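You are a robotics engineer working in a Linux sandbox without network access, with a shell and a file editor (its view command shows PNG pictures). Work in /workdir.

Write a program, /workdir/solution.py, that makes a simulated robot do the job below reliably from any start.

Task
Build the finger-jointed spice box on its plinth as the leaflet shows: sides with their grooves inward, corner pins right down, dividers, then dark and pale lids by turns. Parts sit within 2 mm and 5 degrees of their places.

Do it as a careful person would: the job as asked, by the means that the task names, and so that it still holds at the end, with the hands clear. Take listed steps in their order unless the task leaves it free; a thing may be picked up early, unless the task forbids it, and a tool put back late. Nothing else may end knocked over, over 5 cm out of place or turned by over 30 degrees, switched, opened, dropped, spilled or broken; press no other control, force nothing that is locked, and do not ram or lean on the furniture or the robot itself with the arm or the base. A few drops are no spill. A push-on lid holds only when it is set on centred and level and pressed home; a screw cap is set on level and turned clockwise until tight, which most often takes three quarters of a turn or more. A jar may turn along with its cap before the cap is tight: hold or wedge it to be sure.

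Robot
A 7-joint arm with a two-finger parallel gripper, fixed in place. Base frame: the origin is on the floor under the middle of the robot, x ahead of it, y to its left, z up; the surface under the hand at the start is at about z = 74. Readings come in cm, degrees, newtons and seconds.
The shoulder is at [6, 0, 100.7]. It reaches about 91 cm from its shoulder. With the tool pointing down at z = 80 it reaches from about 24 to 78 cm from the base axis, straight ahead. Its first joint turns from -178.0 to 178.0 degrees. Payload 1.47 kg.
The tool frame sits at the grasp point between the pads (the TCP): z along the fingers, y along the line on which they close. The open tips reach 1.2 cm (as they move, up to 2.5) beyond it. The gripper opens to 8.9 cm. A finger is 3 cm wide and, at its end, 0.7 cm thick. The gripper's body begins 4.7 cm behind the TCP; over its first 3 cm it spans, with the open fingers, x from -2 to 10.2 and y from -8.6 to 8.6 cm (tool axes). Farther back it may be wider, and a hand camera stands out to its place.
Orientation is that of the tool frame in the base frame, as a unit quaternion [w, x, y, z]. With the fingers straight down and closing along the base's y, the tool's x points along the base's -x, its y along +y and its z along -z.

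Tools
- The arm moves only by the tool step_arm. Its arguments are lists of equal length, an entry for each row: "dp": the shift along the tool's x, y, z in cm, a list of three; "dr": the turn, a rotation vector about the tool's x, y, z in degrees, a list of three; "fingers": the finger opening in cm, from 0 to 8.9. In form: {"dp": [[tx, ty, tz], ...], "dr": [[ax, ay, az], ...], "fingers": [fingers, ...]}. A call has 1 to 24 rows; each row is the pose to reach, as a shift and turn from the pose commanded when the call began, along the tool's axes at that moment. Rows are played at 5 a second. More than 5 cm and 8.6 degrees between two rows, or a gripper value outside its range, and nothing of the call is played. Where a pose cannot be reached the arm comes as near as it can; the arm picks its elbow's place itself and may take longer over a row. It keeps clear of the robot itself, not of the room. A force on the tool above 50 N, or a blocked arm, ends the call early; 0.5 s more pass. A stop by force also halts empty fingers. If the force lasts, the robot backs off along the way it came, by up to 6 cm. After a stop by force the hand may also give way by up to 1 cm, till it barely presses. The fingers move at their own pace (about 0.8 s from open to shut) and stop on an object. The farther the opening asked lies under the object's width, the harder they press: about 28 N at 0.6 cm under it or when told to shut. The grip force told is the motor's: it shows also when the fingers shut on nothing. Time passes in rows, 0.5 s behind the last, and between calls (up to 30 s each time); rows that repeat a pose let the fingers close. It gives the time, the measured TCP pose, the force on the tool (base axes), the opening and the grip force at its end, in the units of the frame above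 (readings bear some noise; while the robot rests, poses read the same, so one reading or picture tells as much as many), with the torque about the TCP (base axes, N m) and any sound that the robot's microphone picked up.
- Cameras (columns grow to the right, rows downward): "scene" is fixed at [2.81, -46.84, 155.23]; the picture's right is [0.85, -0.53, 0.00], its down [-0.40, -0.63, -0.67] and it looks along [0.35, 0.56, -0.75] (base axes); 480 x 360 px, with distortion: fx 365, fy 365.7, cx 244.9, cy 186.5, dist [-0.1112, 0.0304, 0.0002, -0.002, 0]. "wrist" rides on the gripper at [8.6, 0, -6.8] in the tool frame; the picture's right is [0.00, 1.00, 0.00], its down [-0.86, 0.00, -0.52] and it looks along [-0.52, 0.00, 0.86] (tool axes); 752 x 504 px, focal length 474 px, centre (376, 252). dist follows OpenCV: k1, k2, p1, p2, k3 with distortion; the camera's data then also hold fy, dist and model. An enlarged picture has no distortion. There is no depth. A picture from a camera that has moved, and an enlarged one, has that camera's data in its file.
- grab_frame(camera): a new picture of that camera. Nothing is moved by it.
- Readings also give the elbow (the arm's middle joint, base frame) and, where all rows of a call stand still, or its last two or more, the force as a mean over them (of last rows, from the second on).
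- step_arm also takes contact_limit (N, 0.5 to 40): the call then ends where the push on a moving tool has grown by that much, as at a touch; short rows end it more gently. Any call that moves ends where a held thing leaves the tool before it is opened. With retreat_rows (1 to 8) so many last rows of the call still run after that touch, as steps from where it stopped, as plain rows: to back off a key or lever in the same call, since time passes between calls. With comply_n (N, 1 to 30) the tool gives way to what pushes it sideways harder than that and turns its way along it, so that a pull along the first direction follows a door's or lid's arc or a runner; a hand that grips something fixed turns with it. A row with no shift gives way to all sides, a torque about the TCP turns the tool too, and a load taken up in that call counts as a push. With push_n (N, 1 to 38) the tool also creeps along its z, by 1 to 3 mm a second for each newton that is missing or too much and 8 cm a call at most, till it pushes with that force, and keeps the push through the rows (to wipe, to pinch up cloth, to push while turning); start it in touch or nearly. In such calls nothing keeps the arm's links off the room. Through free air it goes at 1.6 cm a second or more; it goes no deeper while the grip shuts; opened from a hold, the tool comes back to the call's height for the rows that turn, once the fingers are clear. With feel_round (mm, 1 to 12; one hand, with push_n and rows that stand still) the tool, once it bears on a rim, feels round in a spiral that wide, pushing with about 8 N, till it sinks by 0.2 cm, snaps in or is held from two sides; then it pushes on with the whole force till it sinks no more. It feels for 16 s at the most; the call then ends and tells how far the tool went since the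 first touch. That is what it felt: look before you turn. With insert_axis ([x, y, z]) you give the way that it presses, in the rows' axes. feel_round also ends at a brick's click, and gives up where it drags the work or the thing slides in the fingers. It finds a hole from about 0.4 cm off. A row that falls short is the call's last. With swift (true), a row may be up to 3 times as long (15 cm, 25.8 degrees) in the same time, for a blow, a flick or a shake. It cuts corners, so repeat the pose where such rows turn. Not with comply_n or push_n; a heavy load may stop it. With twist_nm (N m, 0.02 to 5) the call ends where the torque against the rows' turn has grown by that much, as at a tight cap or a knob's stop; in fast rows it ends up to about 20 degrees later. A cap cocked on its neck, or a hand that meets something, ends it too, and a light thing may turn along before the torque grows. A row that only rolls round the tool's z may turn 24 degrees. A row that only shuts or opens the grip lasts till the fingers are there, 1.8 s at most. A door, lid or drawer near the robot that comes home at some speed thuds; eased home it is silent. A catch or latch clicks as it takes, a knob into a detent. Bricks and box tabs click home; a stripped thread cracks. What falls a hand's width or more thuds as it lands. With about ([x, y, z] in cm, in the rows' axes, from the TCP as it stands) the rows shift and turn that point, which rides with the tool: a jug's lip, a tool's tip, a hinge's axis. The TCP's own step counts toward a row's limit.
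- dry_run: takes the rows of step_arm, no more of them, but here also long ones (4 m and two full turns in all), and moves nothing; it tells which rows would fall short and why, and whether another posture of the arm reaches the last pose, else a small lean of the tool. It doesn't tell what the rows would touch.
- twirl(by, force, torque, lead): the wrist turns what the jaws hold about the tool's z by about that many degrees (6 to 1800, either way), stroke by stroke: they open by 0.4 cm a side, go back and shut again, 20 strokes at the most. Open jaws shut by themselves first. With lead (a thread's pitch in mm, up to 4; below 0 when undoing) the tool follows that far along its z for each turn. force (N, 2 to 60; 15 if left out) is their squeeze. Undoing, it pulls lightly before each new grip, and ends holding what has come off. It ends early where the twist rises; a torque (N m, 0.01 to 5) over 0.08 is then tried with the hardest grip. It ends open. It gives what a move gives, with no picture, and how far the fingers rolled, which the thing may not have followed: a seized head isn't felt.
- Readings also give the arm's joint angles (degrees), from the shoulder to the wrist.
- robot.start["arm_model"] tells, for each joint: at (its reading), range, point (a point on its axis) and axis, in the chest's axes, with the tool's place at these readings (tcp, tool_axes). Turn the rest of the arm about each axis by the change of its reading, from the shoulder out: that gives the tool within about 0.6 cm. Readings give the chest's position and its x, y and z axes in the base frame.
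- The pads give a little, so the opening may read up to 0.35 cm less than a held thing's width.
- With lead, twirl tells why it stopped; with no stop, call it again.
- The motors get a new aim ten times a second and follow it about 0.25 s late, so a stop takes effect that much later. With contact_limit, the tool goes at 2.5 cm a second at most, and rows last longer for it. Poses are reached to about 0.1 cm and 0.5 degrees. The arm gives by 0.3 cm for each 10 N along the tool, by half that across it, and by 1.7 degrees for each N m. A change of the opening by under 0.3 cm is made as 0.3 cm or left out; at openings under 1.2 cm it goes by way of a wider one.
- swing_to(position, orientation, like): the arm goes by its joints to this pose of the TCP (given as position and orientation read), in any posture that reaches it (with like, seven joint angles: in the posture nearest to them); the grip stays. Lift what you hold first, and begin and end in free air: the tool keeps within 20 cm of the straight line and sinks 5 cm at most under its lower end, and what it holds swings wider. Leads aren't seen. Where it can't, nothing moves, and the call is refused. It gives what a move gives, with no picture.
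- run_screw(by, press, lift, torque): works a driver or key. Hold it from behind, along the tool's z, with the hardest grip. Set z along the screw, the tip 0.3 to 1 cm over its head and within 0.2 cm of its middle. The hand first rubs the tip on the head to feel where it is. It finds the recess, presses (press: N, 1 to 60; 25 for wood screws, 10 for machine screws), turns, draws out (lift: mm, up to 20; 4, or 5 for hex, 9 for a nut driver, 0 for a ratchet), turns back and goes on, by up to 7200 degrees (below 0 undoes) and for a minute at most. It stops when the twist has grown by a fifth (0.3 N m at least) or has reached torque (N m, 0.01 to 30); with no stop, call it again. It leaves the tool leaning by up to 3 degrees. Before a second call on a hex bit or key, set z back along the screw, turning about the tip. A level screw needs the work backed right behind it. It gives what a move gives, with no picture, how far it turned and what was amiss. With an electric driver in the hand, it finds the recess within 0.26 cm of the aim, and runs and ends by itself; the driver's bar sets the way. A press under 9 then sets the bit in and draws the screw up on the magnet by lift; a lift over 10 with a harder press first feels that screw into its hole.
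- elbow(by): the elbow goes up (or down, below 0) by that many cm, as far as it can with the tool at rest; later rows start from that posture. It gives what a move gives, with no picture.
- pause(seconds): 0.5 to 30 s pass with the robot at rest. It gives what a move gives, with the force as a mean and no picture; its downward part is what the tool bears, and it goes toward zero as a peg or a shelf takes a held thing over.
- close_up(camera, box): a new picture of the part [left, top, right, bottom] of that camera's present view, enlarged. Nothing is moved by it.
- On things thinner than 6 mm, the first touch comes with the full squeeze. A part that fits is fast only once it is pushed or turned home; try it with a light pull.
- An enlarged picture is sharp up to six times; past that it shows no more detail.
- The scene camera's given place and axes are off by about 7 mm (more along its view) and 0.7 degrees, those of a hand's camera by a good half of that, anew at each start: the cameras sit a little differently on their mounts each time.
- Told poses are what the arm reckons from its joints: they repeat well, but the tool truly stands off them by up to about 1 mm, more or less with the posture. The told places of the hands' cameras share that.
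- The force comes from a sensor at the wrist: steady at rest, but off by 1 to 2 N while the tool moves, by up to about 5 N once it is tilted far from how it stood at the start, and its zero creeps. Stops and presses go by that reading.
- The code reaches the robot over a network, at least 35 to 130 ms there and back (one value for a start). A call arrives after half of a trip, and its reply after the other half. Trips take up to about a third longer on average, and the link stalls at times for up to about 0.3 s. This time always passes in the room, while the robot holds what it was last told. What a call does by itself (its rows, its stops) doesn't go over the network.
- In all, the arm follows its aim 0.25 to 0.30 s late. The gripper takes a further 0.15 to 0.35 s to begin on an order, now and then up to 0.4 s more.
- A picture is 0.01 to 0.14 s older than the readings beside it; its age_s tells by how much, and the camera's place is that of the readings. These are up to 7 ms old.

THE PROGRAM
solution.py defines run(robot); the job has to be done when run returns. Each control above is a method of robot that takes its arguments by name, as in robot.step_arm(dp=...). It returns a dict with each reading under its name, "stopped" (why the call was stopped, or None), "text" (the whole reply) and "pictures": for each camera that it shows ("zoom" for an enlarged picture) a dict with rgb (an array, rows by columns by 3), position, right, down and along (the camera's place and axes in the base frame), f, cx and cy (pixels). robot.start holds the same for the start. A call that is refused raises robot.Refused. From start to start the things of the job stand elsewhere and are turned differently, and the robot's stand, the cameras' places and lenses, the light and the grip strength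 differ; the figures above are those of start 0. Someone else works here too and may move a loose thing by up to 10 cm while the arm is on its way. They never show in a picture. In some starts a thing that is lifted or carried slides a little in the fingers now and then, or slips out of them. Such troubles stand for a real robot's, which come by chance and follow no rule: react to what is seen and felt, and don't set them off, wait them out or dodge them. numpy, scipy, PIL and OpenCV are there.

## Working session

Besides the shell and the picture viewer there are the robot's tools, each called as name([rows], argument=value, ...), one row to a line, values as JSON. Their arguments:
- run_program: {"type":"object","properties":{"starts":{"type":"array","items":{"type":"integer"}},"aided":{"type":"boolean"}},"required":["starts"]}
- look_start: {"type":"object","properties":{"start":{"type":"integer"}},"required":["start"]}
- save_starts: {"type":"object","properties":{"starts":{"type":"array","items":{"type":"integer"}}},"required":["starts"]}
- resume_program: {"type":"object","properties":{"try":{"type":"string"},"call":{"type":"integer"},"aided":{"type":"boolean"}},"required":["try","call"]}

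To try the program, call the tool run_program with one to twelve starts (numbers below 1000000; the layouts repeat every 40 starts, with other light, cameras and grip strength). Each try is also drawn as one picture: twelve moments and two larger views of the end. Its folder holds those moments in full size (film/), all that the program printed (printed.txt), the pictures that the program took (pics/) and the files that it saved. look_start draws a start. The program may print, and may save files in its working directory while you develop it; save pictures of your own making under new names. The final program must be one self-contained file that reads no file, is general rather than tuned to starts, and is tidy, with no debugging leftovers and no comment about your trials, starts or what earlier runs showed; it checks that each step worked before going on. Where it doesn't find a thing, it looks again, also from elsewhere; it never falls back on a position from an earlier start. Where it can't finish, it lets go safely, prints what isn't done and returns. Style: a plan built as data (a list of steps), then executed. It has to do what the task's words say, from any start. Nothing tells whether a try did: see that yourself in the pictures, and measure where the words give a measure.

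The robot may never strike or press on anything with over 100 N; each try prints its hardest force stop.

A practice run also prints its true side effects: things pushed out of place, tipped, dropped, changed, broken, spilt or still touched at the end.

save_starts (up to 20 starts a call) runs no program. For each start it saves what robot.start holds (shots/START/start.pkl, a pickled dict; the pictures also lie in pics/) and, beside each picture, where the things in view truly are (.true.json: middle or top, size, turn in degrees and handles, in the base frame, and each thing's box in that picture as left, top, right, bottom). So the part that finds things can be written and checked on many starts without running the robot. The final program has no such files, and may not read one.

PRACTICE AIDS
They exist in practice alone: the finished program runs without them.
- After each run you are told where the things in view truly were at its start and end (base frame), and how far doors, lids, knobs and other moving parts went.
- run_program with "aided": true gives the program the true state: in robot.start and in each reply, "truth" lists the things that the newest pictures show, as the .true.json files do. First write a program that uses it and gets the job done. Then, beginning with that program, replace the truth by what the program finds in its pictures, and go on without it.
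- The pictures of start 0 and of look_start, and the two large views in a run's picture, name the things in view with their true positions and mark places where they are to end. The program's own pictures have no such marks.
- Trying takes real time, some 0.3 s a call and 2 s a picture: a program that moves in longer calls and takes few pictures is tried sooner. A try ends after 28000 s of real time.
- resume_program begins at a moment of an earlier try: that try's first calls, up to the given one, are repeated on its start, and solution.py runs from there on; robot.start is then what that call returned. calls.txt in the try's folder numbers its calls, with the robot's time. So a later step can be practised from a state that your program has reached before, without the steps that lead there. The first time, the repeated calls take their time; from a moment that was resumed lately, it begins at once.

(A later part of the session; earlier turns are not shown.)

```bash
cd /workdir; cat src/d_find.py src/e_arm.py
```

```text
# ---------------------------------------------------------------- finding things from scratch

CELL, MAP_CELLS = 0.25, 340
SURE = 0.8                      # the share of its edges that leaves no doubt about a thing
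PROOF = {"pin": 0.35}           # the share of its edges that a thing must show, where it is not the usual one


def spot(view, z, patches, turns, count):
    """The best places on the level z for a pattern of (material, length, width, weight, y) patches."""
    camera = view.camera
    middle = camera.p + camera.R[:, 2] * (z - camera.p[2]) / min(camera.R[2, 2], -0.5)
    ticks = (np.arange(MAP_CELLS) - MAP_CELLS // 2) * CELL
    grid = middle * (1, 1, 0) + np.stack(np.broadcast_arrays(ticks, ticks[:, None], z), -1)
    pixels = np.clip(view.project(grid), -9, 9999).astype(np.float32)
    maps = {material: cv2.remap((view.materials == MATERIALS.index(material)).astype(np.float32),
                                pixels, None, cv2.INTER_LINEAR) for material, *_ in patches}
    half = math.ceil(max(math.hypot(p[1], p[2] + 2 * abs(p[4])) for p in patches) / 2 / CELL) + 1
    span = np.arange(-half, half + 1) * CELL
    scores = np.zeros((len(turns), MAP_CELLS, MAP_CELLS), np.float32)
    for score, yaw in zip(scores, np.radians(turns)):
        u = span * math.cos(yaw) + span[:, None] * math.sin(yaw)
        v = span[:, None] * math.cos(yaw) - span * math.sin(yaw)
        for name, seen in maps.items():
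            kernel = np.zeros(u.shape, np.float32)
            for material, length, width, weight, y in patches:
                if material == name:
                    inside = np.clip(0.5 + np.minimum(length / 2 - np.abs(u), width / 2 - np.abs(v - y)) / CELL, 0, 1)
                    kernel += weight * inside / inside.sum()
            score += cv2.filter2D(seen, -1, kernel, borderType=cv2.BORDER_CONSTANT)
    best = scores.max(0)
    rows, columns = np.nonzero((best == ndimage.maximum_filter(best, 9)) & (best > 0.35))
    order = np.argsort(-best[rows, columns])[:count]
    return [Pose.flat(*grid[r, c], turns[scores[:, r, c].argmax()]) for r, c in zip(rows[order], columns[order])]


def face(material, length, width, rim=1.5):
    """The pattern of a rectangle of one material that ends where it should."""
    share = length * width / ((length + 2 * rim) * (width + 2 * rim))
    return [(material, length, width, 1 / (1 - share), 0), (material, length + 2 * rim, width + 2 * rim, -1 / (1 - share), 0)]


@dataclass
class Look:
    """One way in which a thing shows from above."""
    patches: list
    top: float              # the height of the pattern over the bench
    below: Pose             # the thing's frame, from the middle of the pattern
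    turn_step: float
    stand: str              # what it stands in or on


def upright(material, length, width, height, foot, turn_step, stand="mat"):
    return Look(face(material, length, width), foot + height, Pose((0, 0, -height)), turn_step, stand)


LOOKS = {
    "plinth": [upright("walnut", 25.5, 14.4, 0.0, LEDGE, 3)],
    "long side": [upright("pine", LENGTH, WALL, HEIGHT, 0.4, 2, "slot")],
    "short side": [upright("pine", 12.4, WALL, HEIGHT, 0.4, 3, "slot")],
    "long divider": [upright("beech", 22.1, PLY, 4.7, 0.4, 1.5, "slot")],
    "cross divider": [upright("beech", 11.0, PLY, 5.5, 0.4, 3, "small slot")],
    "pin": [upright("brass", 1.0, 1.0, PIN_LENGTH, 0.6, 180, "pin block")],
    "dark lid": [upright("walnut", 10.8, 5.4, LID_TOP, 0.0, 4)],
    "pale lid": [upright("pine", 10.8, 5.4, LID_TOP, 0.0, 4)],
}
LEAFLET_FOOT = [("pine", 42.0, 1.2, 3.0, -1.0), ("pine", 50.0, 1.2, -3.0, -1.0), ("mat", 42.0, 2.0, 0.5, 1.5)]


def sightings(kind, view, bench, known, count):
    """Up to count things of this kind that the view shows whole, apart from the known ones."""
    found, eye = [], view.camera.p
    for look in LOOKS[kind]:
        for pose in spot(view, bench + look.top, look.patches, np.arange(0, 180, look.turn_step), 16):
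            if len(found) == count:
                break
            probes = pose([(x, y, 0) for x in (-0.7, 0, 0.7) for y in (-0.8, -0.4, 0, 0.4, 0.8)])
            if cast(eye, probes, list(known) + found)[0].min() < np.linalg.norm(pose.p - eye) + 1.5:
                continue
            tries = {}
            for aside in (0.0, -0.6, 0.6):
                body = Body(kind, pose @ Pose((0, aside, 0)) @ look.below)
                body.stand = Body(look.stand, body.pose)
                body.riders = [body.stand]
                tries[body] = fit({body: (1, 1, 0.1 if known else 1, 0, 0, 3)}, [view], known, (9, 5, 3, 2))[body]
                body.riders = []
            body = max(tries, key=tries.get)
            corners = body.pose(body.shape.corners * (0.85, 0.85, 1))
            whole = view.shows(view.project(corners)).all() and (not known or np.isinf(cast(eye, corners, [view.hand])[0]).all())
            if whole and tries[body] > PROOF.get(kind, 0.78):
                found.append(body)
    return found


def rack_pose(rack, view, scene):
    """Where a view shows a rack that may have slid. Parts may cover it, so it is known by the gap that it leaves in the mat."""
    length, width, _ = rack.shape.size
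    rim = (length + 2) * (width + 2) - length * width
    gap = [("mat", length + 2, width + 2, 1 + length * width / rim, 0), ("mat", length, width, -2 * length * width / rim, 0)]
    for top in spot(view, rack.pose.p[2] + 1.4, gap, rack.pose.yaw + np.arange(-30, 31), 5):
        if math.dist(top.p, rack.pose.p) < 11:
            hint = Body(rack.kind, top.shifted(-1.4 * UP))
            support, pose = refit(hint, hint.pose, (0.2, 0.2, 0, 0, 0, 1), [view], scene, (3, 2, 2))
            log("  rack", rack.kind, round(support, 2), *pose.offset_from(rack.pose), *pose.offset_from(hint.pose))  #D
            return pose if support > 0.5 else rack.pose
    return rack.pose


def face_grooves(side, view):
    """Turns the model of a side about if its grooves, which show as dark notches, are on the other face."""
    grooves = CROSSINGS if side.kind == "long side" else (0.0,)
    top = HEIGHT if side.pose.R[2, 2] > 0 else 0.0
    pixels = view.project(side.pose([[(x, y, top) for x in grooves] for y in (0.5, -0.5)]))
    front, back = view.colours(pixels).sum(2)[:, view.shows(pixels).all(0)]
    if front.sum() > back.sum():
        side.pose = side.pose @ Pose.flat(0, 0, 0, 180)


# ---------------------------------------------------------------- finding a part in any attitude

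ANY_WAY, LEVEL = (0.5, 0.5, 0.5, 5, 5, 5), (0.5, 0.5, 0.5, 0, 0, 5)
SQUARE = Rotation.create_group("O")         # the attitudes in which a box stands level


class Clues:
    """Where a view shows a material that no known body accounts for (1), and where it does not (-1)."""
    COARSE, BROAD = 4, 22           # pixels to a cell; cells from the middle to the rim of a patch too broad for a part

    def __init__(self, view, material, scene):
        self.view, (height, width) = view, view.materials.shape
        pixels = np.mgrid[1.5:height:self.COARSE, 1.5:width:self.COARSE][::-1].transpose(1, 2, 0)
        targets = self.point(pixels.reshape(-1, 2), 1.0)
        depth, known = (v.reshape(pixels.shape[:2]) for v in cast(view.camera.p, targets, scene + [view.hand]))
        printed = cast(view.camera.p, targets, [b for b in scene if b.kind in ("leaflet", "robot")])[0]
        unclear = (known == material) | np.isfinite(printed).reshape(known.shape)
        broad = ndimage.distance_transform_edt(view.materials[1::self.COARSE, 1::self.COARSE] == material) > self.BROAD
        if broad.any():
            unclear |= ndimage.distance_transform_edt(~broad) < self.BROAD
        unclear = ndimage.binary_dilation(unclear)
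        wooden = ndimage.binary_dilation(np.isin(known, WARM))
        self.depth, unclear, wooden = (v.repeat(self.COARSE, 0).repeat(self.COARSE, 1)[:height, :width] for v in (depth, unclear, wooden))
        cases = [unclear, view.materials == material, ~np.isin(view.materials, WARM), wooden]
        self.sign = np.select(cases, [0, 1, -1, -0.3], 0.7).astype(np.float32)

    def point(self, pixels, depth):
        rays = np.column_stack([(pixels - self.view.centre) / self.view.f, np.ones(len(pixels))])
        return self.view.camera(rays * depth)

    def patches(self, z, least):
        """The places on the level z of the patches that are bigger than least, the biggest first."""
        mask = cv2.morphologyEx((self.sign == 1).astype(np.uint8), cv2.MORPH_OPEN, np.ones((3, 3)))
        _, _, stats, middles = cv2.connectedComponentsWithStats(mask)
        eye, areas = self.view.camera.p, stats[1:, cv2.CC_STAT_AREA]
        rays = self.point(middles[1:], 1.0) - eye
        places = eye + rays * (z - eye[2]) / rays[:, 2:]
        return [places[k] for k in np.argsort(-areas) if areas[k] * ((eye[2] - z) / self.view.f) ** 2 > least]

    def agreement(self, points, normals, areas):
        """For each row of surface points, the area that shows on the material less the area that shows off it."""
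        rays = points - self.view.camera.p.astype(np.float32)
        distance = np.linalg.norm(rays, axis=-1)
        pixels = self.view.project(points)
        u, v = np.moveaxis(np.clip(pixels + 0.5, 0, np.array(self.sign.shape[::-1]) - 1).astype(int), -1, 0)
        sign = np.where(self.view.shows(pixels) & (distance < self.depth[v, u] + 0.7), self.sign[v, u], -0.1)
        return (sign * np.maximum(-(rays * normals).sum(-1) / distance, 0)) @ areas


def skin(shape, count=120):
    """Points spread at random over a shape's surface, from its middle, with their normals and areas."""
    chance, sizes = np.random.default_rng(0), shape.boxes[:, 1] - shape.boxes[:, 0]
    faces = sizes.prod(1, keepdims=True) / sizes
    box, axis = np.divmod(chance.choice(faces.size, 20 * count, p=faces.ravel() / faces.sum()), 3)
    share, side = chance.random((len(box), 3)), chance.integers(2, size=len(box))
    share[np.arange(len(box)), axis] = side
    points, normals = shape.boxes[box, 0] + share * sizes[box], np.eye(3)[axis] * (2 * side[:, None] - 1)
    outer = np.nonzero(~shape.contains(points + 0.01 * normals))[0]
    area = 2 * faces.sum() * len(outer) / len(box)
    return points[outer[:count]] - shape.middle, normals[outer[:count]], np.full(count, area / count)


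def rough_pose(shape, clues, line, seed):
    """The pose near a line at which a shape best fills the patches that the views show."""
    chance, (points, normals, areas) = np.random.default_rng(seed), skin(shape)
    middles = np.linspace(*line, 8000) + chance.normal(size=(8000, 3)) * np.minimum(shape.size.max() / 8, 2.5)
    turns = Rotation.random(len(middles), random_state=seed)
    if seed % 2:
        turns = Rotation.from_rotvec(np.outer(chance.random(len(turns)), np.pi * UP)) * SQUARE[chance.integers(24, size=len(turns))]
    for spread in np.geomspace(1.0, 0.06, 14):
        axes = turns.as_matrix().transpose(0, 2, 1)
        placed, facing = middles[:, None] + points @ axes, normals @ axes
        order = np.argsort(-sum(clue.agreement(placed, facing, areas) for clue in clues))
        parents = np.tile(order[:40], 15)
        noise = chance.normal(size=(len(parents), 6)) * spread * chance.random((len(parents), 1))
        noise[:40] = 0
        middles = middles[parents] + 1.2 * noise[:, :3]
        turns = turns[parents] * Rotation.from_rotvec(noise[:, 3:] * np.where(shape.size < shape.size.max(), 0.25, 0.7))
    return Pose(middles[0] - turns[0].apply(shape.middle), turns[0].as_matrix())


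def exact_poses(kind, pose, views, scene):
    """Fits a part's edges from a rough pose, each way up. Yields the support and the pose."""
    for flip in np.vstack([np.zeros(3), 180 * np.eye(3)]):
        trial = Body(kind, pose @ Pose(R=turn(flip)).about(SHAPES[kind].middle))
        yield refit(trial, Pose(trial.middle), ANY_WAY, views, scene, (12, 8, 5, 3, 2))


def slides(kind):
    """Shifts along a part. Its long edges fit as well after one, so that a fit does not find them by itself."""
    return [Pose(far * np.eye(3)[SHAPES[kind].size.argmax()]) for far in (0.6, -0.6, 1.2, -1.2, 1.8, -1.8)]


def levelled(pose, point):
    """The pose, tipped about a point till it stands on the face that is nearest to level."""
    axis = np.abs(pose.R[2]).argmax()
    return Pose(R=Rotation.align_vectors(UP, pose.R[:, axis] * np.sign(pose.R[2, axis]))[0].as_matrix()).about(point) @ pose


def identify(kind, views, scene, bench, line, likely):
    """The part of this kind that the views show near a line, or at the likely pose; None if they show none."""
    shape = SHAPES[kind]
    alike = [bench] + [body for body in scene if body.shape.box_material[0] == shape.box_material[0]]
    clues = [Clues(view, shape.box_material[0], scene) for view in views]
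    guesses = [rough_pose(shape, clues, line, seed) for seed in range(4)] + ([likely] if likely else [])
    points, normals, areas = skin(shape, 400)

    def merit(result):
        support, pose = result
        placed = pose(points + shape.middle)
        filled = sum(clue.agreement(placed, normals @ pose.R.T, areas) for clue in clues) / (len(clues) * areas.sum() / 4)
        afloat = min(abs(clearance(placed, scene + [bench])), 1.0)
        expected = bool(likely) and pose.is_near(likely)
        return support + filled / 2 - 0.15 * afloat + 0.08 * expected - 2 * (clearance(placed, alike) < -0.4)

    results = [result for guess in guesses for result in exact_poses(kind, guess, views, scene)]
    support, pose = max(results, key=merit)
    if support < SURE:
        results += [result for slide in slides(kind) for result in exact_poses(kind, pose @ slide, views, scene)]
    log("  identify", [(round(float(r[0]), 2), round(float(merit(r) - r[0]), 2)) for r in (max(results[k:k + 4], key=merit) for k in range(0, len(results), 4))])  #D
    support, pose = max(results, key=merit)
    if support < 0.6 or merit((support, pose)) < 0.7:
        return None
    if kind == "pin":
        pose = max((pose @ Pose.flat(0, 0, 0, spin) for spin in range(0, 360, 3)), key=lambda twin: twin.R[2, 0])
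    part, standing = Body(kind, pose), abs(pose.R[2, 2]) > 0.99
    if np.abs(pose.R[2]).max() > 0.99:
        level = Body(kind, levelled(pose, part.middle))
        level_support, level_pose = refit(level, Pose(level.middle), LEVEL, views, scene, (8, 5, 3, 2))
        log("  level", support, level_support, np.degrees(np.arccos(min(np.abs(pose.R[2]).max(), 1))))  #D
        lying = abs(pose.R[2, 1]) > 0.99 and part.distance_from(level.pose) < 0.3
        if level_support > support - (0.2 if (standing if kind == "pin" else lying) else 0.03):
            part.pose = level_pose
    if kind.endswith("side") and standing:
        face_grooves(part, views[0])
    if kind.endswith("side") and likely and part.pose.R[:, 0] @ likely.R[:, 0] < 0:     # it looks the same upside down
        part.pose = part.pose @ Pose(R=turn((0, 180, 0))).about(shape.middle)
    return part


# ---------------------------------------------------------------- the arm

SHOULDER = np.array([6.0, 0.0, 100.7])
WRIST_BACK, WRIST_ASIDE, ARM_SPAN = 24.7, 7.6, 64.9
DOWN = np.diag([-1.0, 1.0, -1.0])
WIDE_OPEN = 8.9
GIVE = np.array([0.015, 0.015, 0.03])       # cm for each newton along the tool's axes
PLUMB = -31.0                               # the lean at which the hand camera looks straight down


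class Trouble(Exception):
    """Something did not go as it should; the step is taken up again."""


class OutOfReach(Trouble):
    """The arm has run out of reach in the posture that it is in."""


def pointing(yaw, lean=0.0):
    """The tool's axes when the camera looks along yaw; a lean below zero lifts the camera."""
    return turn((0, 0, yaw)) @ turn((0, -lean, 0)) @ DOWN


def bearing(pose):
    """The hand's yaw from the arm's direction. The last joint has its stop near 0 and 360."""
    return (heading(pose.R[:, 1]) - 90 - heading(pose.p - SHOULDER)) % 360


def spare_reach(pose):
    axis = pose.R[:, 2]
    wrist = pose.p - WRIST_BACK * axis - SHOULDER
    return ARM_SPAN - math.hypot(wrist @ axis, np.linalg.norm(np.cross(wrist, axis)) - WRIST_ASIDE)


def within_reach(pose, spare):
    """The pose, drawn in toward the robot as far as need be."""
    inward = 0.25 * unit((SHOULDER - pose.p) * (1, 1, 0))
    return next((near for near in (pose.shifted(k * inward) for k in range(200)) if spare_reach(near) > spare), pose)


def path(start, end, stride):
    """Poses along a straight line; the hand turns the way that keeps the last joint off its stop."""
    def state(pose):
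        level = turn((0, 0, 90 - heading(pose.R[:, 1]))) @ pose.R @ DOWN
        return np.concatenate([pose.p, [bearing(pose)], rotvec(level)])

    first, last = state(start), state(end)
    for count in itertools.count(max(1, math.ceil(np.linalg.norm(end.p - start.p) / stride))):
        poses = [Pose(s[:3], turn((0, 0, s[3] + heading(s[:3] - SHOULDER))) @ turn(s[4:]) @ DOWN)
                 for s in np.linspace(first, last, count + 1)]
        if all(np.trace(a.R.T @ b.R) > 1 + 2 * math.cos(math.radians(8)) for a, b in zip(poses, poses[1:])):
            return poses[1:]


class Arm:
    """Moves the tool in the base frame, and keeps track of the pose that is commanded."""

    def __init__(self, robot):
        self.robot, self.state = robot, robot.start
        self.aim, self.opening = self.tool, WIDE_OPEN
        self.mount, self.seats = Body("mount", Pose(), Shape()), []

    @property
    def tool(self):
        w, x, y, z = self.state["orientation"]
        return Pose(self.state["position"], Rotation.from_quat((x, y, z, w)).as_matrix())

    @property
    def width(self):
        return self.state["width"]

    @property
    def force(self):
        return np.array(self.state["contact_force"])

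    def play(self, poses, **options):
        """Runs through the poses. Returns whether a touch ended it early."""
        for first in range(0, len(poses), 24):
            rows, before = poses[first:first + 24], self.force
            shifts, turns = zip(*(pose.offset_from(self.aim) for pose in rows))
            try:
                self.state = self.robot.step_arm(dp=np.array(shifts).tolist(), dr=np.array(turns).tolist(),
                                                 fingers=[min(self.opening, WIDE_OPEN)] * len(rows), **options)
            except self.robot.Refused as refusal:
                raise Trouble(str(refusal)) from refusal
            if "heard" in self.state["text"]: log("  SOUND", self.state["text"].split("heard")[1][:40].replace("\n", " "))  #D
            if self.state["stopped"]: log("  STOP", self.state["stopped"][:40], self.force, self.width)  #D
            if "as much as was asked" in (self.state["stopped"] or ""):
                way, tool = unit(rows[-1].p - self.aim.p), self.tool
                pushed = tool.p - tool.R @ (GIVE * (tool.R.T @ (self.force - before)))
                on_line = self.aim.p + way * ((pushed - self.aim.p) @ way)
                self.aim = Pose(on_line if math.dist(on_line, pushed) < 0.1 else pushed, self.aim.R)      # it may have given way
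                return True
            if self.state["stopped"] or "out of reach" in self.state["text"]:
                self.aim = self.tool
                raise Trouble(self.state["stopped"]) if self.state["stopped"] else OutOfReach("a pose was out of reach")
            self.aim = rows[-1]
        return False

    def route(self, stops, stride):
        """The poses on the way through the stops, ending with a short rest."""
        poses = [self.aim]
        for stop in stops:
            poses += path(poses[-1], stop, stride)
        return poses[1:] + poses[-1:] * 2

    def move(self, *stops, stride=4.5):
        self.play(self.route(stops, stride))

    def wait(self, seconds):
        self.state = self.robot.pause(seconds=seconds)

    def feel(self, goal, stride, limit=5.0):
        """Goes straight toward goal. Returns whether it touched something on the way."""
        return self.play(path(self.aim, goal, stride), contact_limit=limit)

    def grip(self, opening):
        self.opening = opening
        self.play([self.aim])

    def swing(self, pose):
        """Goes to pose in the posture with the elbow up if it can, which also renews the commanded pose."""
        x, y, z, w = Rotation.from_matrix(pose.R).as_quat()
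        like = [heading(pose.p - SHOULDER), 0, 0, 110, 0, 70, 180 - bearing(pose)]
        with suppress(self.robot.Refused):
            self.state = self.robot.swing_to(position=pose.p.tolist(), orientation=[w, x, y, z], like=like)
            self.aim = self.tool if self.state["stopped"] else pose
            log("  swing", self.state["joint angles"], self.state["stopped"], (self.tool.p - pose.p))  #D
        self.move(pose)

    def look(self):
        """A view from the hand camera, whose told place is steadier than the tool's own reading."""
        reply = self.robot.grab_frame(camera="wrist")
        View.truth = reply.get("truth")  #D
        picture = reply["pictures"]["wrist"]
        self.seats.append(self.tool.inv @ camera_of(picture))
        return View(picture, camera_of(picture) @ self.seat.inv, self.width, self.mount)

    @property
    def seat(self):
        """The camera's told place on the tool."""
        return Pose(np.mean([s.p for s in self.seats], 0), Rotation.from_matrix([s.R for s in self.seats]).mean().as_matrix())
```

```bash
cd /workdir; cat src/f_grasp.py src/g_survey.py
```

```text
# ---------------------------------------------------------------- grasps

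FINGER = 3.0                # how wide a finger is
PAD = np.mgrid[-1.5:1.5:31j, 0:1, -3:0:31j].reshape(3, -1).T        # points on a pad, from the middle of its end
PLAY = 1.2                  # how much wider than a part the fingers open
STAND_OFF = 4.0             # how far from a grasp the last look is taken
HOPELESS = 100.0            # the cost of what cannot be done


@cache
def hand_points(width):
    """Points on the hand's body and on its fingers, in the tool's frame."""
    blocks = ((4.0, 13.0 + width / 2, (-7.7, -2.5)), (7.6, 11.0, (-15.0, -5.5)), ((-6.5, -3.8), 5.0, (-13.0, -7.5)),
              (11.0, 11.0, (-30.0, -15.0)))
    camera = surface(block((6.8, 10.6), 4.0, (-9.0, -4.7)), 1.2)
    fingers = hand_shape(width).boxes[:4]
    tips = np.vstack([surface(box, 0.2) for box in fingers[:2]])
    return (np.vstack([surface(block(*ranges), 2.5) for ranges in blocks] + [camera]),
            np.vstack([surface(box, 0.7) for box in fingers] + [tips[tips[:, 2] == tips[:, 2].max()]]))


@dataclass
class Grasp:
    pose: Pose              # the tool, in the part's frame
    width: float
    cost: float

    def effort(self, pose, obstacles, lift=12.0):
        """How awkward this grasp is on a part at that pose: for tilt, reach, the last joint and room."""
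        tool = pose @ self.pose
        tilt, roll = math.degrees(math.acos(-tool.R[2, 2] * 0.9999)), abs(math.degrees(math.asin(tool.R[2, 1] * 0.9999)))
        joint = 180 - abs(bearing(tool) - 180)
        if tilt > 66 or roll > 48 or joint < 10:
            return HOPELESS
        raised = tool.shifted(lift * UP)
        reach = min(spare_reach(tool), spare_reach(raised))
        if reach < 0.5:
            return HOPELESS
        body, fingers = hand_points(self.width + PLAY)
        swept = np.vstack([tool(body), tool(body - STAND_OFF * UP), raised(body)])
        room = min(clearance(swept, obstacles), 2.5 + 12 * clearance(tool(fingers) + 0.1 * UP, obstacles))
        shutting = [(x, side * (self.width + PLAY / 2) / 2, finger_tip(self.width) - 0.4) for x in (-1.4, 0, 1.4) for side in (-1, 1)]
        if room < 0.3 or clearance(tool(shutting), obstacles) < 0:
            return HOPELESS
        return (5 * max(3 - reach, 0) + max(60 - joint, 0) ** 2 / 150 + (180 - joint) / 200
                + 3 * max(2.5 - room, 0) ** 2 + (tilt / 30) ** 2 + (roll / 15) ** 2)


@dataclass
class Ridge:
    """A stretch of a part that the fingers can straddle. Its frame has x along it and z out of the part."""
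    frame: Pose
    width: float            # between the pads
    depth: float            # how far down over it the fingers go
    half: float = 0.0       # how far along it they may sit
    square: bool = False    # whether they have to stand square to it to hold

    def grasps(self, shape, leans, turns, shares):
        for lean, yaw, shift in itertools.product((0,) if self.square else leans, turns, {self.half * share for share in shares}):
            axes = pointing(yaw, lean)
            pad = (PAD + finger_tip(self.width) * UP) @ axes.T
            level = pad[:, 2].min() + self.depth
            x, y, _ = pad[pad[:, 2] < level].mean(0)
            pose = self.frame @ Pose((shift - x, -y, -level), axes)
            if clearance(pose(hand_points(self.width)[0]), [Body("part", Pose(), shape)]) > 0:
                yield Grasp(pose, self.width, abs(lean) / 10 + abs(shift) / 1.5 + 4 * max(1.5 - self.depth, 0))


def board_ridges(length, thickness, height):
    """A board's top edge and foot edge, and its two faces."""
    def frame(roll, out):
        return Pose(UP * height / 2, turn((roll, 0, 0))) @ Pose(UP * out)

    half, depths = length / 2 - 2.5, {thickness - 0.04, min(thickness - 0.04, 0.75)}
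    return ([Ridge(frame(roll, height / 2), thickness, depth, half, depth < 1) for roll in (0, 180) for depth in (2.4, 1.2, 0.5)]
            + [Ridge(frame(roll, thickness / 2), height, depth, half) for roll in (90, -90) for depth in depths])


@dataclass
class Handling:
    """How a kind of part is held and put in."""
    ridges: list            # it is put in by those on its top
    turns: tuple            # the ways that the hand may stand to those
    twins: list             # the turns about its middle that leave it looking the same
    entry: float            # how far over its seat it may first touch
    guides: tuple = ()      # the kinds of part that its two ends are lined up with
    touch: float = 3.5      # the force that tells that it has missed the way in
    probes: int = 1         # in how many steps it enters; that force is read at rest after each
    home: float = 1.3       # from this far over its seat it is let go and pressed home
    lowest: float = -1.2    # how far the fingers may take it
    pressed: float = -0.8   # how far they may press it; a load on a lid would wedge the sides apart
    freedom: tuple = ()     # what the camera can tell of how it lies in the fingers
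    slips: tuple = tuple(Pose(-drop * UP) for drop in np.arange(0.2, 1.7, 0.1))     # how it may have moved in them


def side_handling(length, guides):
    lengthwise = tuple(Pose((sign * far, 0, 0)) for far in np.arange(0.25, 1.8, 0.25) for sign in (1, -1))
    return Handling(board_ridges(length - 2 * JOINT_DEPTH, WALL, HEIGHT), (0, 180), [(0, 0, 0)], HEIGHT, guides,
                    freedom=(0.04, 0.05, 0.04, 0.05, 0.2, 0.1), slips=Handling.slips + lengthwise)


def divider_handling(length, height, guides, **depths):
    return Handling(board_ridges(length, PLY, height), (0, 180), HALF_TURN, HEIGHT - FLOOR, guides, 1.2, 7, **depths)


LONG, SHORT = ("long side",), ("short side",)
HALF_TURN = [(0, 0, 0), (0, 0, 180)]
PIN_RIDGES = [Ridge(Pose(UP * PIN_LENGTH), 1.1, 1.3), Ridge(Pose((0.55, 0, 7.7), turn((0, 90, 0))), 1.1, 1.02),
              Ridge(Pose((SHANK, 0, 3.3), turn((0, 90, 0))), 2 * SHANK, 0.55, 1.8)]
PIN = Handling(PIN_RIDGES, (0,), [(0, 0, a) for a in range(0, 360, 30)], PIN_LENGTH - PIN_HEAD, LONG + SHORT, 12.0, lowest=0.15,
               freedom=(0, 0, 0.04, 0, 0, 0), slips=tuple(Pose(rise * UP) for rise in np.arange(-0.6, 3.3, 0.15)))
LID_RIDGES = [Ridge(Pose(UP * KNOB_TOP), 2 * KNOB, 1.65), Ridge(Pose(R=turn((180, 0, 0))), 5.4, 1.4, 3.0)]
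LID = Handling(LID_RIDGES, tuple(range(0, 360, 15)), HALF_TURN, LID_TOP, 2 * LONG, home=0.35, lowest=0.1, pressed=0.1,
               freedom=(0.04, 0.05, 0.04, 0.05, 0.2, 3),
               slips=tuple(Pose.flat(0, 0, -drop, yaw) for drop in np.arange(0, 1.1, 0.15) for yaw in range(-8, 9, 2)))
HANDLING = {
    "long side": side_handling(LENGTH, ()),
    "short side": side_handling(WIDTH, 2 * LONG),
    "pin": PIN,
    "long divider": divider_handling(22.1, 4.7, 2 * SHORT),
    "cross divider": divider_handling(11.0, 5.5, 2 * LONG, home=2.1, lowest=1.85),
    "dark lid": LID,
    "pale lid": LID,
}


@dataclass
class Move:
    cost: float
    part: Body
    pose: Pose              # the part's pose, or the twin of it that the grasp is meant for
    grasp: Grasp
    goal: Pose              # a seat in the plinth's frame if the move is final, else a rest
    final: bool


def twins(kind, pose):
    return [pose @ Pose(R=turn(twin)).about(SHAPES[kind].middle) for twin in HANDLING[kind].twins]


@cache
def seating_grasps(kind):
    handling = HANDLING[kind]
    return [grasp for ridge in handling.ridges if ridge.frame.R[2, 2] > 0.9
            for grasp in ridge.grasps(SHAPES[kind], range(0, -51, -10), handling.turns, (0, -0.32, 0.32, -0.64, 0.64))]


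@cache
def all_grasps(kind):
    return [grasp for ridge in HANDLING[kind].ridges
            for grasp in ridge.grasps(SHAPES[kind], range(-60, 61, 15), (0, 180), (-1, -1 / 3, 1 / 3, 1))]      # clear of slots and grooves


def laid_flat(kind, stand):
    """The poses in which a board can lie on a rack, to be taken from another direction."""
    shape = SHAPES[kind]
    middle = UP * (stand.shape.corners[:, 2].max() + shape.size[1] / 2)
    return [stand.pose @ Pose(middle, turn((0, 0, yaw)) @ turn((roll, 0, 0))) @ Pose(-shape.middle)
            for yaw in range(0, 360, 45) for roll in (90, -90)]


def on_end(kind, stand):
    """The poses in which a part can stand on one end in a slot, to be taken by another face."""
    shape, poses = SHAPES[kind], []
    roll, middle = (90, (0, 0, LID_TOP / 2)) if kind.endswith("lid") else (0, shape.middle)
    spare = (stand.shape.size[0] - 2.2) / 2 - 3.5
    for end, yaw, x in itertools.product((-90, 90), (0, 180), (-spare, 0, spare)):
        axes = turn((0, 0, yaw)) @ turn((0, end, 0)) @ turn((roll, 0, 0))
        poses.append(stand.pose @ Pose((x, 0, shape.size[0] / 2), axes) @ Pose(-np.array(middle)))
    return poses


# ---------------------------------------------------------------- the plan

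@dataclass(eq=False)
class Step:
    name: str
    kind: str
    seat: Pose              # in the plinth's frame: x to the robot's left, y toward the robot
    method: str             # the method of Builder that puts the part there
    squared: bool = False   # whether the sides have to stand square before it


PLAN = [
    Step("far long side", "long side", Pose.flat(0, -CORNER[1], 0, 0), "slide_in"),
    Step("near long side", "long side", Pose.flat(0, CORNER[1], 0, 180), "slide_in"),
    Step("left short side", "short side", Pose.flat(CORNER[0], 0, 0, 90), "slide_in"),
    Step("right short side", "short side", Pose.flat(-CORNER[0], 0, 0, -90), "slide_in"),
    *(Step(f"corner pin {n}", "pin", Pose.flat(x, y, HEIGHT + PIN_HEAD - PIN_LENGTH), "lower_in", squared=True)
      for n, (x, y) in enumerate(CORNERS, 1)),
    Step("long divider", "long divider", Pose.flat(0, 0, FLOOR), "lower_in"),
    *(Step(f"cross divider {n}", "cross divider", Pose.flat(x, 0, FLOOR, 90), "lower_in")
      for n, x in enumerate((0.0, BAY, -BAY), 1)),
    *(Step(f"{kind} on bay {n}", kind, Pose.flat((2.5 - n) * BAY, 0, HEIGHT - LID_PLUG, 90), "lower_in")
      for n, kind in enumerate(("dark lid", "pale lid") * 2, 1)),
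]


# ---------------------------------------------------------------- knowing where things are

OVERVIEW, CLOSE = 48.0, 30.0        # how far off the camera is to search and to measure
HEADROOM = 2.0                      # how high things are carried over others
RACKS = {"slot": "rack", "small slot": "small rack"}
SEARCH_PLACES = [(34, 0), (-28, 4), (-28, -12), (-20, 12), (34, 8), (-38, -18), (0, 4), (24, -10), (-42, 4), (44, -4)]


class Survey:
    """What is known of the workplace, and the looking that keeps it true."""

    def __init__(self, robot):
        self.arm = Arm(robot)
        self.bench = 74.0
        self.plinth = None                  # its riders are the parts in the box
        self.home = self.datum = None       # the plinth's pose, and what that reads as from straight above
        self.fixtures = [Body("robot", Pose(SHOULDER))]
        self.stands = {kind: [] for kind in HANDLING}
        self.racks = {}                     # the rack that each kind of stand is a share of
        self.loose = []                     # the parts that are waiting, where they were seen
        self.lost = []                      # the parts that have to be found again, where they are likeliest
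        self.part = self.hold = None        # the part in hand, and its pose in the tool's frame

    @property
    def scene(self):
        stands = [stand for each in self.stands.values() for stand in each if stand.kind != "mat"]
        return [self.plinth] + self.plinth.riders + self.fixtures + stands + self.loose

    def obstacles(self, but=None):
        return [body for body in self.scene if body is not but] + [Body("bench", Pose(self.bench * UP))]

    # ------------------------------------------------------------ moving about

    def raised(self, tool):
        """The tool's pose, lifted till the hand and what it holds are over all parts."""
        tops = [body.pose(body.shape.corners)[:, 2].max() for body in self.loose + self.lost + self.plinth.riders]
        points = np.vstack(hand_points(WIDE_OPEN / 2) + ((self.hold(self.part.shape.corners),) if self.part else ()))
        lift = max(tops + [self.bench + 9.5]) + HEADROOM - tool(points)[:, 2].min()
        return within_reach(tool.shifted(UP * max(lift, 0)), 0.5)

    def rise(self):
        pose = self.raised(self.arm.aim)
        if pose.p[2] > self.arm.aim.p[2] + 0.1:
            self.arm.move(pose, stride=3.0)

    def travel(self, goal):
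        """Goes to the nearest free pose over goal, passing in front of the leaflet."""
        def in_front(pose):
            return [pose.shifted(-self.home.R[:, 1] * y) for y in [self.home.inv(pose.p)[1]] if y < -2]

        def go():
            self.rise()
            end = self.raised(goal)
            self.arm.play([self.raised(pose) for pose in self.arm.route([*in_front(self.arm.aim), *in_front(end), end], 4.2)])

        try:
            go()
        except OutOfReach:
            self.unwind()
            go()

    def unwind(self):
        """Draws the hand up and in, and swings the arm back into its usual posture."""
        arm = self.arm
        log("  UNWIND", arm.state["joint angles"])  #D
        with suppress(OutOfReach):
            arm.move(arm.aim.shifted(8 * (UP + unit(SHOULDER - arm.aim.p))))
        upright = Pose(arm.aim.p, pointing(heading(SHOULDER - arm.aim.p)))
        arm.swing(within_reach(self.raised(upright).shifted(6 * UP), 3))

    def viewpoint(self, at, distance, yaw, lean=PLUMB):
        """The tool pose from which the camera looks at a point."""
        seat, axes = self.arm.seat, pointing(yaw, lean)
        return Pose(at - axes @ (seat.p + distance * seat.R[:, 2]), axes)

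    def overview(self, at, yaw):
        arm = self.arm
        arm.opening = WIDE_OPEN
        with suppress(OutOfReach):
            arm.move(within_reach(arm.aim.shifted(UP * max(self.bench + OVERVIEW - 11 - arm.aim.p[2], 0)), 2))
        arm.swing(within_reach(self.viewpoint((at[0], at[1], self.bench), OVERVIEW, yaw), 3))
        return arm.look()

    def view_from_above(self):
        """A view of the box that is always taken in the same posture."""
        pose = self.viewpoint(self.home((0, 2.8, HEIGHT)), 25, self.home.yaw + 90)
        self.arm.opening = WIDE_OPEN
        self.travel(pose)
        self.arm.swing(pose)
        return self.arm.look()

    def views_around(self, at):
        """Three views of a point, from directions that are as far apart as the room allows."""
        poses = [self.viewpoint(at, CLOSE, yaw, lean) for yaw in range(0, 360, 20) for lean in (0, -15, -45, -60)]
        hand, obstacles = Grasp(Pose(), WIDE_OPEN - PLAY, 0), self.obstacles()
        costs = np.array([hand.effort(pose, obstacles, 0) for pose in poses])
        ways, chosen = np.array([pose.R @ self.arm.seat.R[:, 2] for pose in poses]), [-UP]
        views = []
        for _ in range(3):
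            best = np.argmax(np.linalg.norm(ways[:, None] - chosen, axis=2).min(1) - costs / 40)
            if costs[best] < HOPELESS:
                chosen.append(ways[best])
                with suppress(OutOfReach):
                    self.travel(poses[best])
                    self.arm.swing(self.arm.aim)
                views.append(self.arm.look())
        return views

    # ------------------------------------------------------------ the plinth and the leaflet

    def find_plinth(self):
        self.arm.look()
        for azimuth in (35, 0, 70, -35, 105, -70):
            view = self.overview(SHOULDER + turn((0, 0, azimuth)) @ (46, 0, 0), azimuth + 180)
            for hint in spot(view, self.bench + LEDGE, LOOKS["plinth"][0].patches, np.arange(0, 180, 6), 1):
                view = self.overview(hint.p, heading(SHOULDER - hint.p))
                for plinth in sightings("plinth", view, self.bench, [], 1):
                    plinth.pose = plinth.pose @ Pose.flat(0, 0, 0, 180 * (plinth.pose.inv(SHOULDER)[1] < 0))
                    self.plinth = plinth
                    return view
        raise Trouble("the plinth is nowhere to be seen")

    def find_leaflet(self):
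        plinth = self.plinth.pose
        for aside in (0, 12, -12):
            view = self.overview(plinth((aside, -12, 0)), plinth.yaw + 90)
            for pose in spot(view, self.bench, LEAFLET_FOOT, plinth.yaw + np.arange(-24, 25, 2), 1):
                self.fixtures[1:] = [Body("leaflet", pose)]
                return view
        raise Trouble("the leaflet is nowhere to be seen")

    def calibrate(self):
        """Measures the plinth from all round, and with it how the camera truly sits on the hand."""
        for farther in (0, 3, 6):
            self.arm.mount.pose = Pose()
            views = [self.find_plinth(), self.find_leaflet()]
            plinth = self.plinth.pose
            for yaw, lean, distance in ((90, PLUMB, 26), (0, 0, 26), (180, 0, 26), (180, PLUMB, 26), (90, -5, 24)):
                self.arm.move(within_reach(self.viewpoint(plinth.p, distance + farther, plinth.yaw + yaw, lean), 0.5))
                views.append(self.arm.look())
            support = fit_mount(self.arm.mount, self.plinth, views)
            log("calibrated", ps(self.plinth.pose), ps(self.arm.mount.pose), support)  #D
            if support > 0.8:
                break
        else:
            raise Trouble("the plinth could not be measured")
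        self.home, self.bench = self.plinth.pose, self.plinth.pose.p[2] - LEDGE
        fit({self.plinth: (0.2, 0.2, 0.2, 0, 0, 0.3)}, [self.view_from_above()], (), (5, 3, 2, 2))
        self.datum = self.plinth.pose

    # ------------------------------------------------------------ the parts

    def wanted(self):
        """How many parts of each kind are yet to be found."""
        return Counter(step.kind for step in PLAN) - Counter(body.kind for body in self.loose + self.plinth.riders)

    def search(self, kinds):
        """Looks over the bench till all parts of these kinds are found: first as they stand, then in any attitude."""
        for thorough, (x, y) in itertools.product((False, True), SEARCH_PLACES):
            if not any(self.wanted()[kind] for kind in kinds):
                break
            view = self.overview(self.home((x, y, 0)), self.home.yaw + 90)
            keep(view, "search", [], self.scene)  #D
            for kind, count in self.wanted().items():
                if thorough:
                    self.examine(kind, view, view.camera.p)
                    continue
                for part in sightings(kind, view, self.bench, self.scene, count):
                    if kind.endswith("side"):
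                        face_grooves(part, view)
                    self.loose.append(part)
                    self.stands[kind].append(part.stand)
                    log("found", part.kind, part.pose.p, round(part.pose.yaw, 1))  #D

    def measured(self, rack):
        view = self.overview(rack.pose.p, heading(SHOULDER - rack.pose.p))
        keep(view, "rack", [rack], [body for body in self.scene if body.kind not in RACKS])  #D
        return rack_pose(rack, view, [body for body in self.scene if body.kind not in RACKS])

    def find_racks(self):
        for share, kind in RACKS.items():
            slots = [body.pose for body in self.scene if body.kind == share]
            if slots:
                middle = Pose.flat(*np.mean([slot.p for slot in slots], 0), slots[0].yaw)
                self.racks[share] = Body(kind, self.measured(Body(kind, middle)))

    def follow_racks(self):
        """A rack slides at a touch. What stands in it goes along; what lay about is then looked for anew."""
        for share, rack in self.racks.items():
            pose, slots = self.measured(rack), [body for body in self.scene if body.kind == share]
            if rack.distance_from(pose) > 0.25:
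                rack.riders = slots + [part for part in self.loose + self.lost if part.stand in slots]
                rack.put(pose)
                self.lose_strays()

    def find_again(self, part):
        """Looks for a part round the place where it was last. It is forgotten if it is not there."""
        for aside in ((0, 0, 0), (8, 8, 0), (-8, 8, 0)):
            at = part.middle + self.home.R @ aside
            if self.examine(part.kind, self.overview(at, heading(SHOULDER - at)), part.middle, part.pose):
                break
        self.lost.remove(part)

    def examine(self, kind, top, near, likely=None):
        """Looks all round the patches of a part's colour in the view top, till one proves to be the part."""
        shape = SHAPES[kind]
        material, least = shape.box_material[0], 0.3 if kind == "pin" else 2.0
        clue = Clues(top, material, self.scene)
        lines = list(zip(clue.patches(self.bench, least), clue.patches(self.bench + 9, least)))
        lines = sorted(lines, key=lambda line: np.linalg.norm(line[0] - near))[:2]
        if likely:
            lines.insert(bool(lines and np.linalg.norm((lines[0][0] - near)[:2]) < 12), (near - 2 * UP, near + 6 * UP))
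        for low, high in lines:
            at = 0.75 * low + 0.25 * high
            views = [top] + self.views_around(at + UP * max(near[2] - at[2], 0) * bool(likely))
            keep_all(views, "examine", kind, (low, high), likely, self)  #D
            part = identify(kind, views, self.scene, Body("bench", Pose(self.bench * UP)), (low, high), likely)
            if part:
                log("found again", kind, ps(part.pose))  #D
                self.loose.append(part)
                return True
        return False

    def sight(self, part, views, reaches):
        """Measures a loose part anew. One in a stand shows so plainly that a poor fit means that it has gone."""
        support, pose = refit(part, Pose(part.middle), (0.3, 0.3, 0.1, 0.3, 0.3, 1), views, self.scene, reaches)
        log("  sight", round(support, 2), *pose.offset_from(part.pose))  #D
        keep(views[-1], "sight", [Body(part.kind, pose)], [b for b in self.scene if b is not part])  #D
        if support > PROOF.get(part.kind, 0.65):
            part.pose = pose
        elif part.stand:
            self.lose(part)
            raise Trouble(f"the {part.kind} is not where it was seen")

    def lose(self, part):
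        for group in (self.loose, self.plinth.riders):
            if part in group:
                group.remove(part)
        self.lost.append(part)

    def lose_strays(self):
        for stray in [part for part in self.loose if not part.stand]:
            self.lose(stray)
```

```bash
cd /workdir; sed -n 1,240p src/h_job.py
```

```text
# ---------------------------------------------------------------- doing it

NUDGES = [(0, 0, 0), (0, 0.09, 0), (0, -0.09, 0), (0.15, 0, 0), (-0.15, 0, 0), (0, 0, 0.6), (0, 0, -0.6), (0, 0, 0)]
SLACK = 0.12                # how far a side may stand out from its seat in the end
EASE = 0.04                 # the sides stand this far out, till the pins draw them in
REGRIP = 6.0                # the cost of putting a part down to take it anew
RUN_UP = 0.5                # how far behind a part a push begins
UNDER_HEAD = surface(block(0.4, 0.4, 0.0), 0.2) + (PIN_LENGTH - PIN_HEAD) * UP      # where a pin covers its bore
PATIENCE = 12               # how many troubles a step may bring


class Builder(Survey):
    def __init__(self, robot):
        super().__init__(robot)
        self.placed = {}                    # the part of each step that is done
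        self.grasp = self.origin = None     # how the part in hand is held, and where it was taken
        self.tried = []                     # the tool poses that this step has gone for

    # ------------------------------------------------------------ choosing

    def efforts(self, part, pose, grasps):
        """For each grasp, its effort on a part at this pose, and the twin of the pose at which that is least."""
        obstacles, poses = self.obstacles(part), twins(part.kind, pose)
        table = np.array([[grasp.effort(twin, obstacles) + 4 * sum(map((twin @ grasp.pose).is_near, self.tried))
                           for grasp in grasps] for twin in poses])
        return table.min(0), [poses[k] for k in table.argmin(0)]

    def free_stands(self, part):
        others, points = [other for other in self.loose if other is not part], surface(block(*part.shape.size), 0.4) + part.shape.middle
        return [stand for stand in self.stands[part.kind] if clearance(stand.pose(points), others) > 0.2]

    def upright_rests(self, part):
        return [stand.pose @ Pose.flat(0, 0, 0, yaw) for stand in self.free_stands(part) for yaw in (0, 180)]

    def rests(self, part):
        """The poses in which a part can be put down: upright in a stand, on end in a slot, or flat on the rack."""
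        kind, poses = part.kind, self.upright_rests(part)
        wide = sorted(self.stands["long side"] + self.stands["short side"], key=lambda stand: math.dist(stand.pose.p, SHOULDER))[1:3]
        if kind.endswith("lid"):
            poses += [pose for slot in wide for pose in on_end(kind, slot)]
        elif kind != "pin":
            poses += [pose for slot in self.free_stands(part) for pose in on_end(kind, slot)]
            poses += [pose for slot in wide for pose in laid_flat(kind, slot) if self.room_for(part, pose) > 0]
        return poses

    def room_for(self, part, pose, inset=0.0):
        """How far a part at that pose would be from the other things, once it is just off the ground."""
        core = part.shape.middle + block(*np.maximum(part.shape.size - 2 * inset, 0))
        return clearance(pose(surface(core, 0.4)) + 0.3 * UP, self.obstacles(part))

    def choose(self, step):
        """The next move for a step. A part that has strayed comes first, if it can be taken."""
        parts = [part for part in self.loose if part.kind == step.kind]
        if not parts:
            raise Trouble(f"no {step.kind} is to be seen")
        best = min((self.easiest(part, step) for part in parts),
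                   key=lambda move: (move.cost >= HOPELESS, bool(move.part.stand), move.cost))
        log("choice", round(best.cost, 1), best.final, ps(best.pose), "grasp", ps(best.grasp.pose), best.grasp.width, "goal", ps(best.goal))  #D
        return best

    def easiest(self, part, step):
        """The easiest move of this part: to its seat, or to a rest on the way there."""
        grasps, lift = seating_grasps(step.kind), max(HANDLING[step.kind].lowest, 0) * UP
        seating, seats = self.efforts(part, (self.home @ step.seat).shifted(lift), grasps)
        seating += [grasp.cost for grasp in grasps]
        costs, poses = self.efforts(part, part.pose, grasps)
        k = np.argmin(costs + seating)
        direct = Move(costs[k] + seating[k], part, poses[k], grasps[k], self.home.inv @ seats[k].shifted(-lift), True)
        rests = [] if direct.cost < (HOPELESS if part.stand else 2 * REGRIP) else self.rests(part)
        return min(direct, self.detour(part, rests, seating), key=lambda move: move.cost) if rests else direct

    def detour(self, part, rests, seating):
        """The first move of the easiest way by rests to a grasp that can seat the part."""
        grasps = all_grasps(part.kind)
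        costs, poses = zip(*(self.efforts(part, pose, grasps) for pose in [part.pose] + rests))
        hops = np.array(costs)[:, None] + np.array(costs[1:]) + [grasp.cost + REGRIP for grasp in grasps]
        left = np.array([(self.efforts(part, rest, seating_grasps(part.kind))[0] + seating).min() for rest in rests])
        for _ in range(2):
            left = np.minimum(left, (hops[1:].min(2) + left).min(1))
        total = hops[0] + left[:, None]
        rest, k = np.unravel_index(total.argmin(), total.shape)
        return Move(total[rest, k], part, poses[0][k], grasps[k], poses[1 + rest][k], False)

    # ------------------------------------------------------------ picking up and putting down

    def take(self, part, grasp):
        """Closes the fingers on a part, looking at it twice on the way."""
        arm, back = self.arm, Pose(-STAND_OFF * UP)
        arm.opening = grasp.width + 3.0
        self.travel(part.pose @ grasp.pose @ back @ Pose((-4, 0, 0)))
        arm.swing(arm.aim)
        views = [arm.look()]
        self.sight(part, views, (14, 8, 5, 3, 2))
        arm.opening = grasp.width + PLAY
        arm.move(self.raised(part.pose @ grasp.pose @ back))
        if arm.feel(part.pose @ grasp.pose @ back, 0.5, 8.0):
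            self.lose(part)
            raise Trouble(f"the hand met something over the {part.kind}")
        arm.wait(0.5)
        self.sight(part, views + [arm.look()], (4, 3, 2))
        arm.move(part.pose @ grasp.pose @ back)
        if part.stand:
            part.stand.pose = part.pose
        self.lose(part)
        if arm.feel(part.pose @ grasp.pose, 0.5, 4.0) and math.dist(arm.aim.p, part.pose(grasp.pose.p)) > 0.3:
            raise Trouble(f"the fingers met something at the {part.kind}")
        arm.grip(0.0)
        log("  gripped", arm.width, arm.state["grip_force"], arm.force)  #D
        if abs(arm.width - grasp.width) > 0.3:
            raise Trouble(f"the fingers missed the {part.kind}")
        view = arm.look()
        keep(view, "gripped", [part], self.scene)  #D
        shift, tilt = view.tool.offset_from(part.pose @ grasp.pose)
        self.hold = (grasp.pose @ Pose(shift * (1, 0, 1), turn(tilt * (0, 1, 0)))).inv       # the pads square it up
        self.part, self.grasp, self.origin, part.stand = self.lost.pop(), grasp, part.pose, None

    def let_go(self):
        """Opens the fingers and draws them back. The part counts as lost till it has been checked."""
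        arm, part = self.arm, self.part
        part.pose, self.part = arm.tool @ self.hold, None
        self.lose(part)
        arm.grip(self.grasp.width + PLAY)
        arm.move(arm.aim @ Pose(-STAND_OFF * UP), stride=1.5)

    def put_down(self, pose):
        """Lowers the part till it rests, feeling for the mouth of its stand. Returns whether it went in."""
        arm, lift = self.arm, 3.5
        across = pose.R[:, self.part.shape.size.argmin()] * (1, 1, 0)
        self.travel(pose @ self.hold.inv)
        for aside in sorted(np.arange(-8, 9) * 0.11, key=abs):
            tool = (pose @ self.hold.inv).shifted(aside * across)
            arm.move(tool.shifted((lift + 0.4) * UP))
            arm.feel(tool.shifted(-0.8 * UP), 0.12, 2.5)
            lift = arm.tool.p[2] - tool.p[2]
            log("  put down", aside, lift, arm.force, arm.width)  #D
            if lift < 0.9:
                return True
        return False

    def put_back(self):
        """Frees the hand of a part that could not be put in, upright in a stand if it can."""
        def effort(pose):
            return self.grasp.effort(pose, self.obstacles()) + 5 * (pose is self.origin)

        self.put_down(min(self.upright_rests(self.part) + [self.origin], key=effort))
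        self.let_go()

    def pushers(self, part, way):
        """Poses of the shut fingers, in a part's frame, with their edges just behind it."""
        corners = part.pose(part.shape.corners)
        ahead = (corners - part.middle) @ way
        x, y, _ = part.middle + (ahead.min() - FINGER / 2 - RUN_UP) * way
        behind = part.pose.inv @ Pose.flat(x, y, corners[np.argsort(ahead)[:4], 2].mean() + 0.45, heading(way))
        return list(Ridge(behind, 0.0, 0.5).grasps(part.shape, range(-45, 46, 15), (0, 180), (0,)))

    def push_efforts(self, part, pose, pushers):
        obstacles = self.obstacles(part)
        return np.array([pusher.cost + pusher.effort(pose, obstacles, 6.0) + 15 * sum(map((part.pose @ pusher.pose).is_near, self.tried))
                         for pusher in pushers])

    def uprighting_pushes(self, part):
        """A board that leans on a rack stands up against it when its foot is pushed in. Yields cost, pusher and shift."""
        slope, foot = part.pose.R[:, 2] * np.sign(part.pose.R[2, 2]), part.pose(part.shape.corners)[:, 2].min()
        if part.kind.endswith(("side", "divider")) and 0.35 < slope[2] < 0.98 and foot < self.bench + 0.5:
            way = unit(slope * (1, 1, 0))
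            pushers = self.pushers(part, way)
            for cost, pusher in zip(self.push_efforts(part, part.pose, pushers), pushers):
                yield cost, pusher, way * (RUN_UP + RACK_TOP * (slope @ way) / slope[2])

    def sliding_pushes(self, part):
        """The pushes along or across a part that keep it among the other things. Yields cost, pusher and shift."""
        things = [body.pose(body.shape.corners) for body in self.scene if body not in self.fixtures]
        spread, room = self.home.inv(np.vstack(things)), min(self.room_for(part, part.pose, 0.6), 0) - 0.05
        for way in [unit(sign * axis * (1, 1, 0)) for axis in part.pose.R.T if abs(axis[2]) < 0.72 for sign in (1, -1)]:
            pushers, worst = self.pushers(part, way), 0
            for far in np.arange(0, 15.1, 1.5):
                there, middle = part.pose.shifted(far * way), self.home.inv(part.middle + far * way)
                worst = np.maximum(worst, self.push_efforts(part, there, pushers))
                outside = ((middle < spread.min(0)) | (middle > spread.max(0)))[:2].any()
                if worst.min(initial=HOPELESS) >= HOPELESS or outside or self.room_for(part, there, 0.6) < room:
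                    break
                if far > 2:
                    then = min(self.efforts(part, there, all_grasps(part.kind))[0].min(), 40)
                    yield worst.min() + far + then, pushers[worst.argmin()], (far + 2 * RUN_UP) * way

    def shove(self, part):
        """Pushes a part that cannot be taken as it lies, so that there is room for the fingers."""
        pushes = [] if part.stand else [*self.uprighting_pushes(part), *self.sliding_pushes(part)]
        cost, pusher, shift = min(pushes, key=lambda push: push[0], default=(HOPELESS, None, None))
        self.lose(part)
        if cost >= HOPELESS:
            raise Trouble(f"the {part.kind} cannot be taken as it lies")
        arm, tool = self.arm, part.pose @ pusher.pose
        log("  shove", cost, ps(tool), shift)  #D
        self.tried.append(tool)
        arm.opening = 0.0
        self.travel(tool)
        arm.swing(arm.aim)
        arm.move(tool.shifted(2.0 * UP))
        touched = arm.feel(tool.shifted(-0.3 * UP), 0.1, 2.5)
        arm.move(arm.aim.shifted(0.12 * UP) if touched else tool)
        log("  behind", arm.tool.p - tool.p, arm.force)  #D
        arm.feel(arm.aim.shifted(shift), 0.15, 4.0)
        log("  shoved", arm.tool.p - tool.p, arm.force)  #D
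        part.pose = part.pose.shifted((arm.tool.p - tool.p) * (1, 1, 0))
        arm.move(arm.aim.shifted(-unit(shift)), stride=0.2)
        self.rise()

    # ------------------------------------------------------------ putting in

    def measure_hold(self):
        """Measures the part in the fingers, which may have slid down, and the box in one picture."""
        view, part = self.arm.look(), self.part
        part.pose, freedom = view.tool @ self.hold, HANDLING[part.kind].freedom
        if freedom:
            pads = Pose.flat(*view.tool((0, 0, 1.5)), heading(view.tool.R[:, 1]) - 90)
            firm = refit(part, pads, freedom, [view], self.scene, (6, 3, 2))
            slid = refit(part, pads, freedom, [view], self.scene, (4, 2), HANDLING[part.kind].slips)
            part.pose = (slid if slid[0] > firm[0] + 0.15 else firm)[1]
            part.pose = refit(part, pads, freedom, [view], self.scene, (5, 3, 2))[1]
            if part.kind == "pin" and self.hold.R[2, 2] < -0.92:         # else its head hides its end
                part.pose = swung(part.pose, pads, view)
            log("  hold", round(firm[0], 2), round(slid[0], 2), *part.pose.offset_from(view.tool @ self.hold))  #D
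            self.hold = view.tool.inv @ part.pose
        self.plinth.put(self.home)
        fit({self.plinth: (0.08, 0.08, 0, 0, 0, 0.1)}, [view], self.scene + [part], (5, 3, 2))
        shift, tilt = self.plinth.pose.offset_from(self.home)
        log("  box", shift[:2], tilt[2])  #D
        keep(view, "hold", [part, self.plinth] + self.plinth.riders, self.scene)  #D
        self.plinth.put(self.home @ Pose(shift / 2, turn(tilt / 2)))      # the arm and the camera err about alike

    def tool_for(self, seat, lift=0.0):
        return (self.plinth.pose @ seat @ self.hold.inv).shifted(lift * UP)

    def height_over(self, seat):
        return self.arm.tool.p[2] - self.tool_for(seat).p[2]

    def lined_up(self, kind, seat):
```

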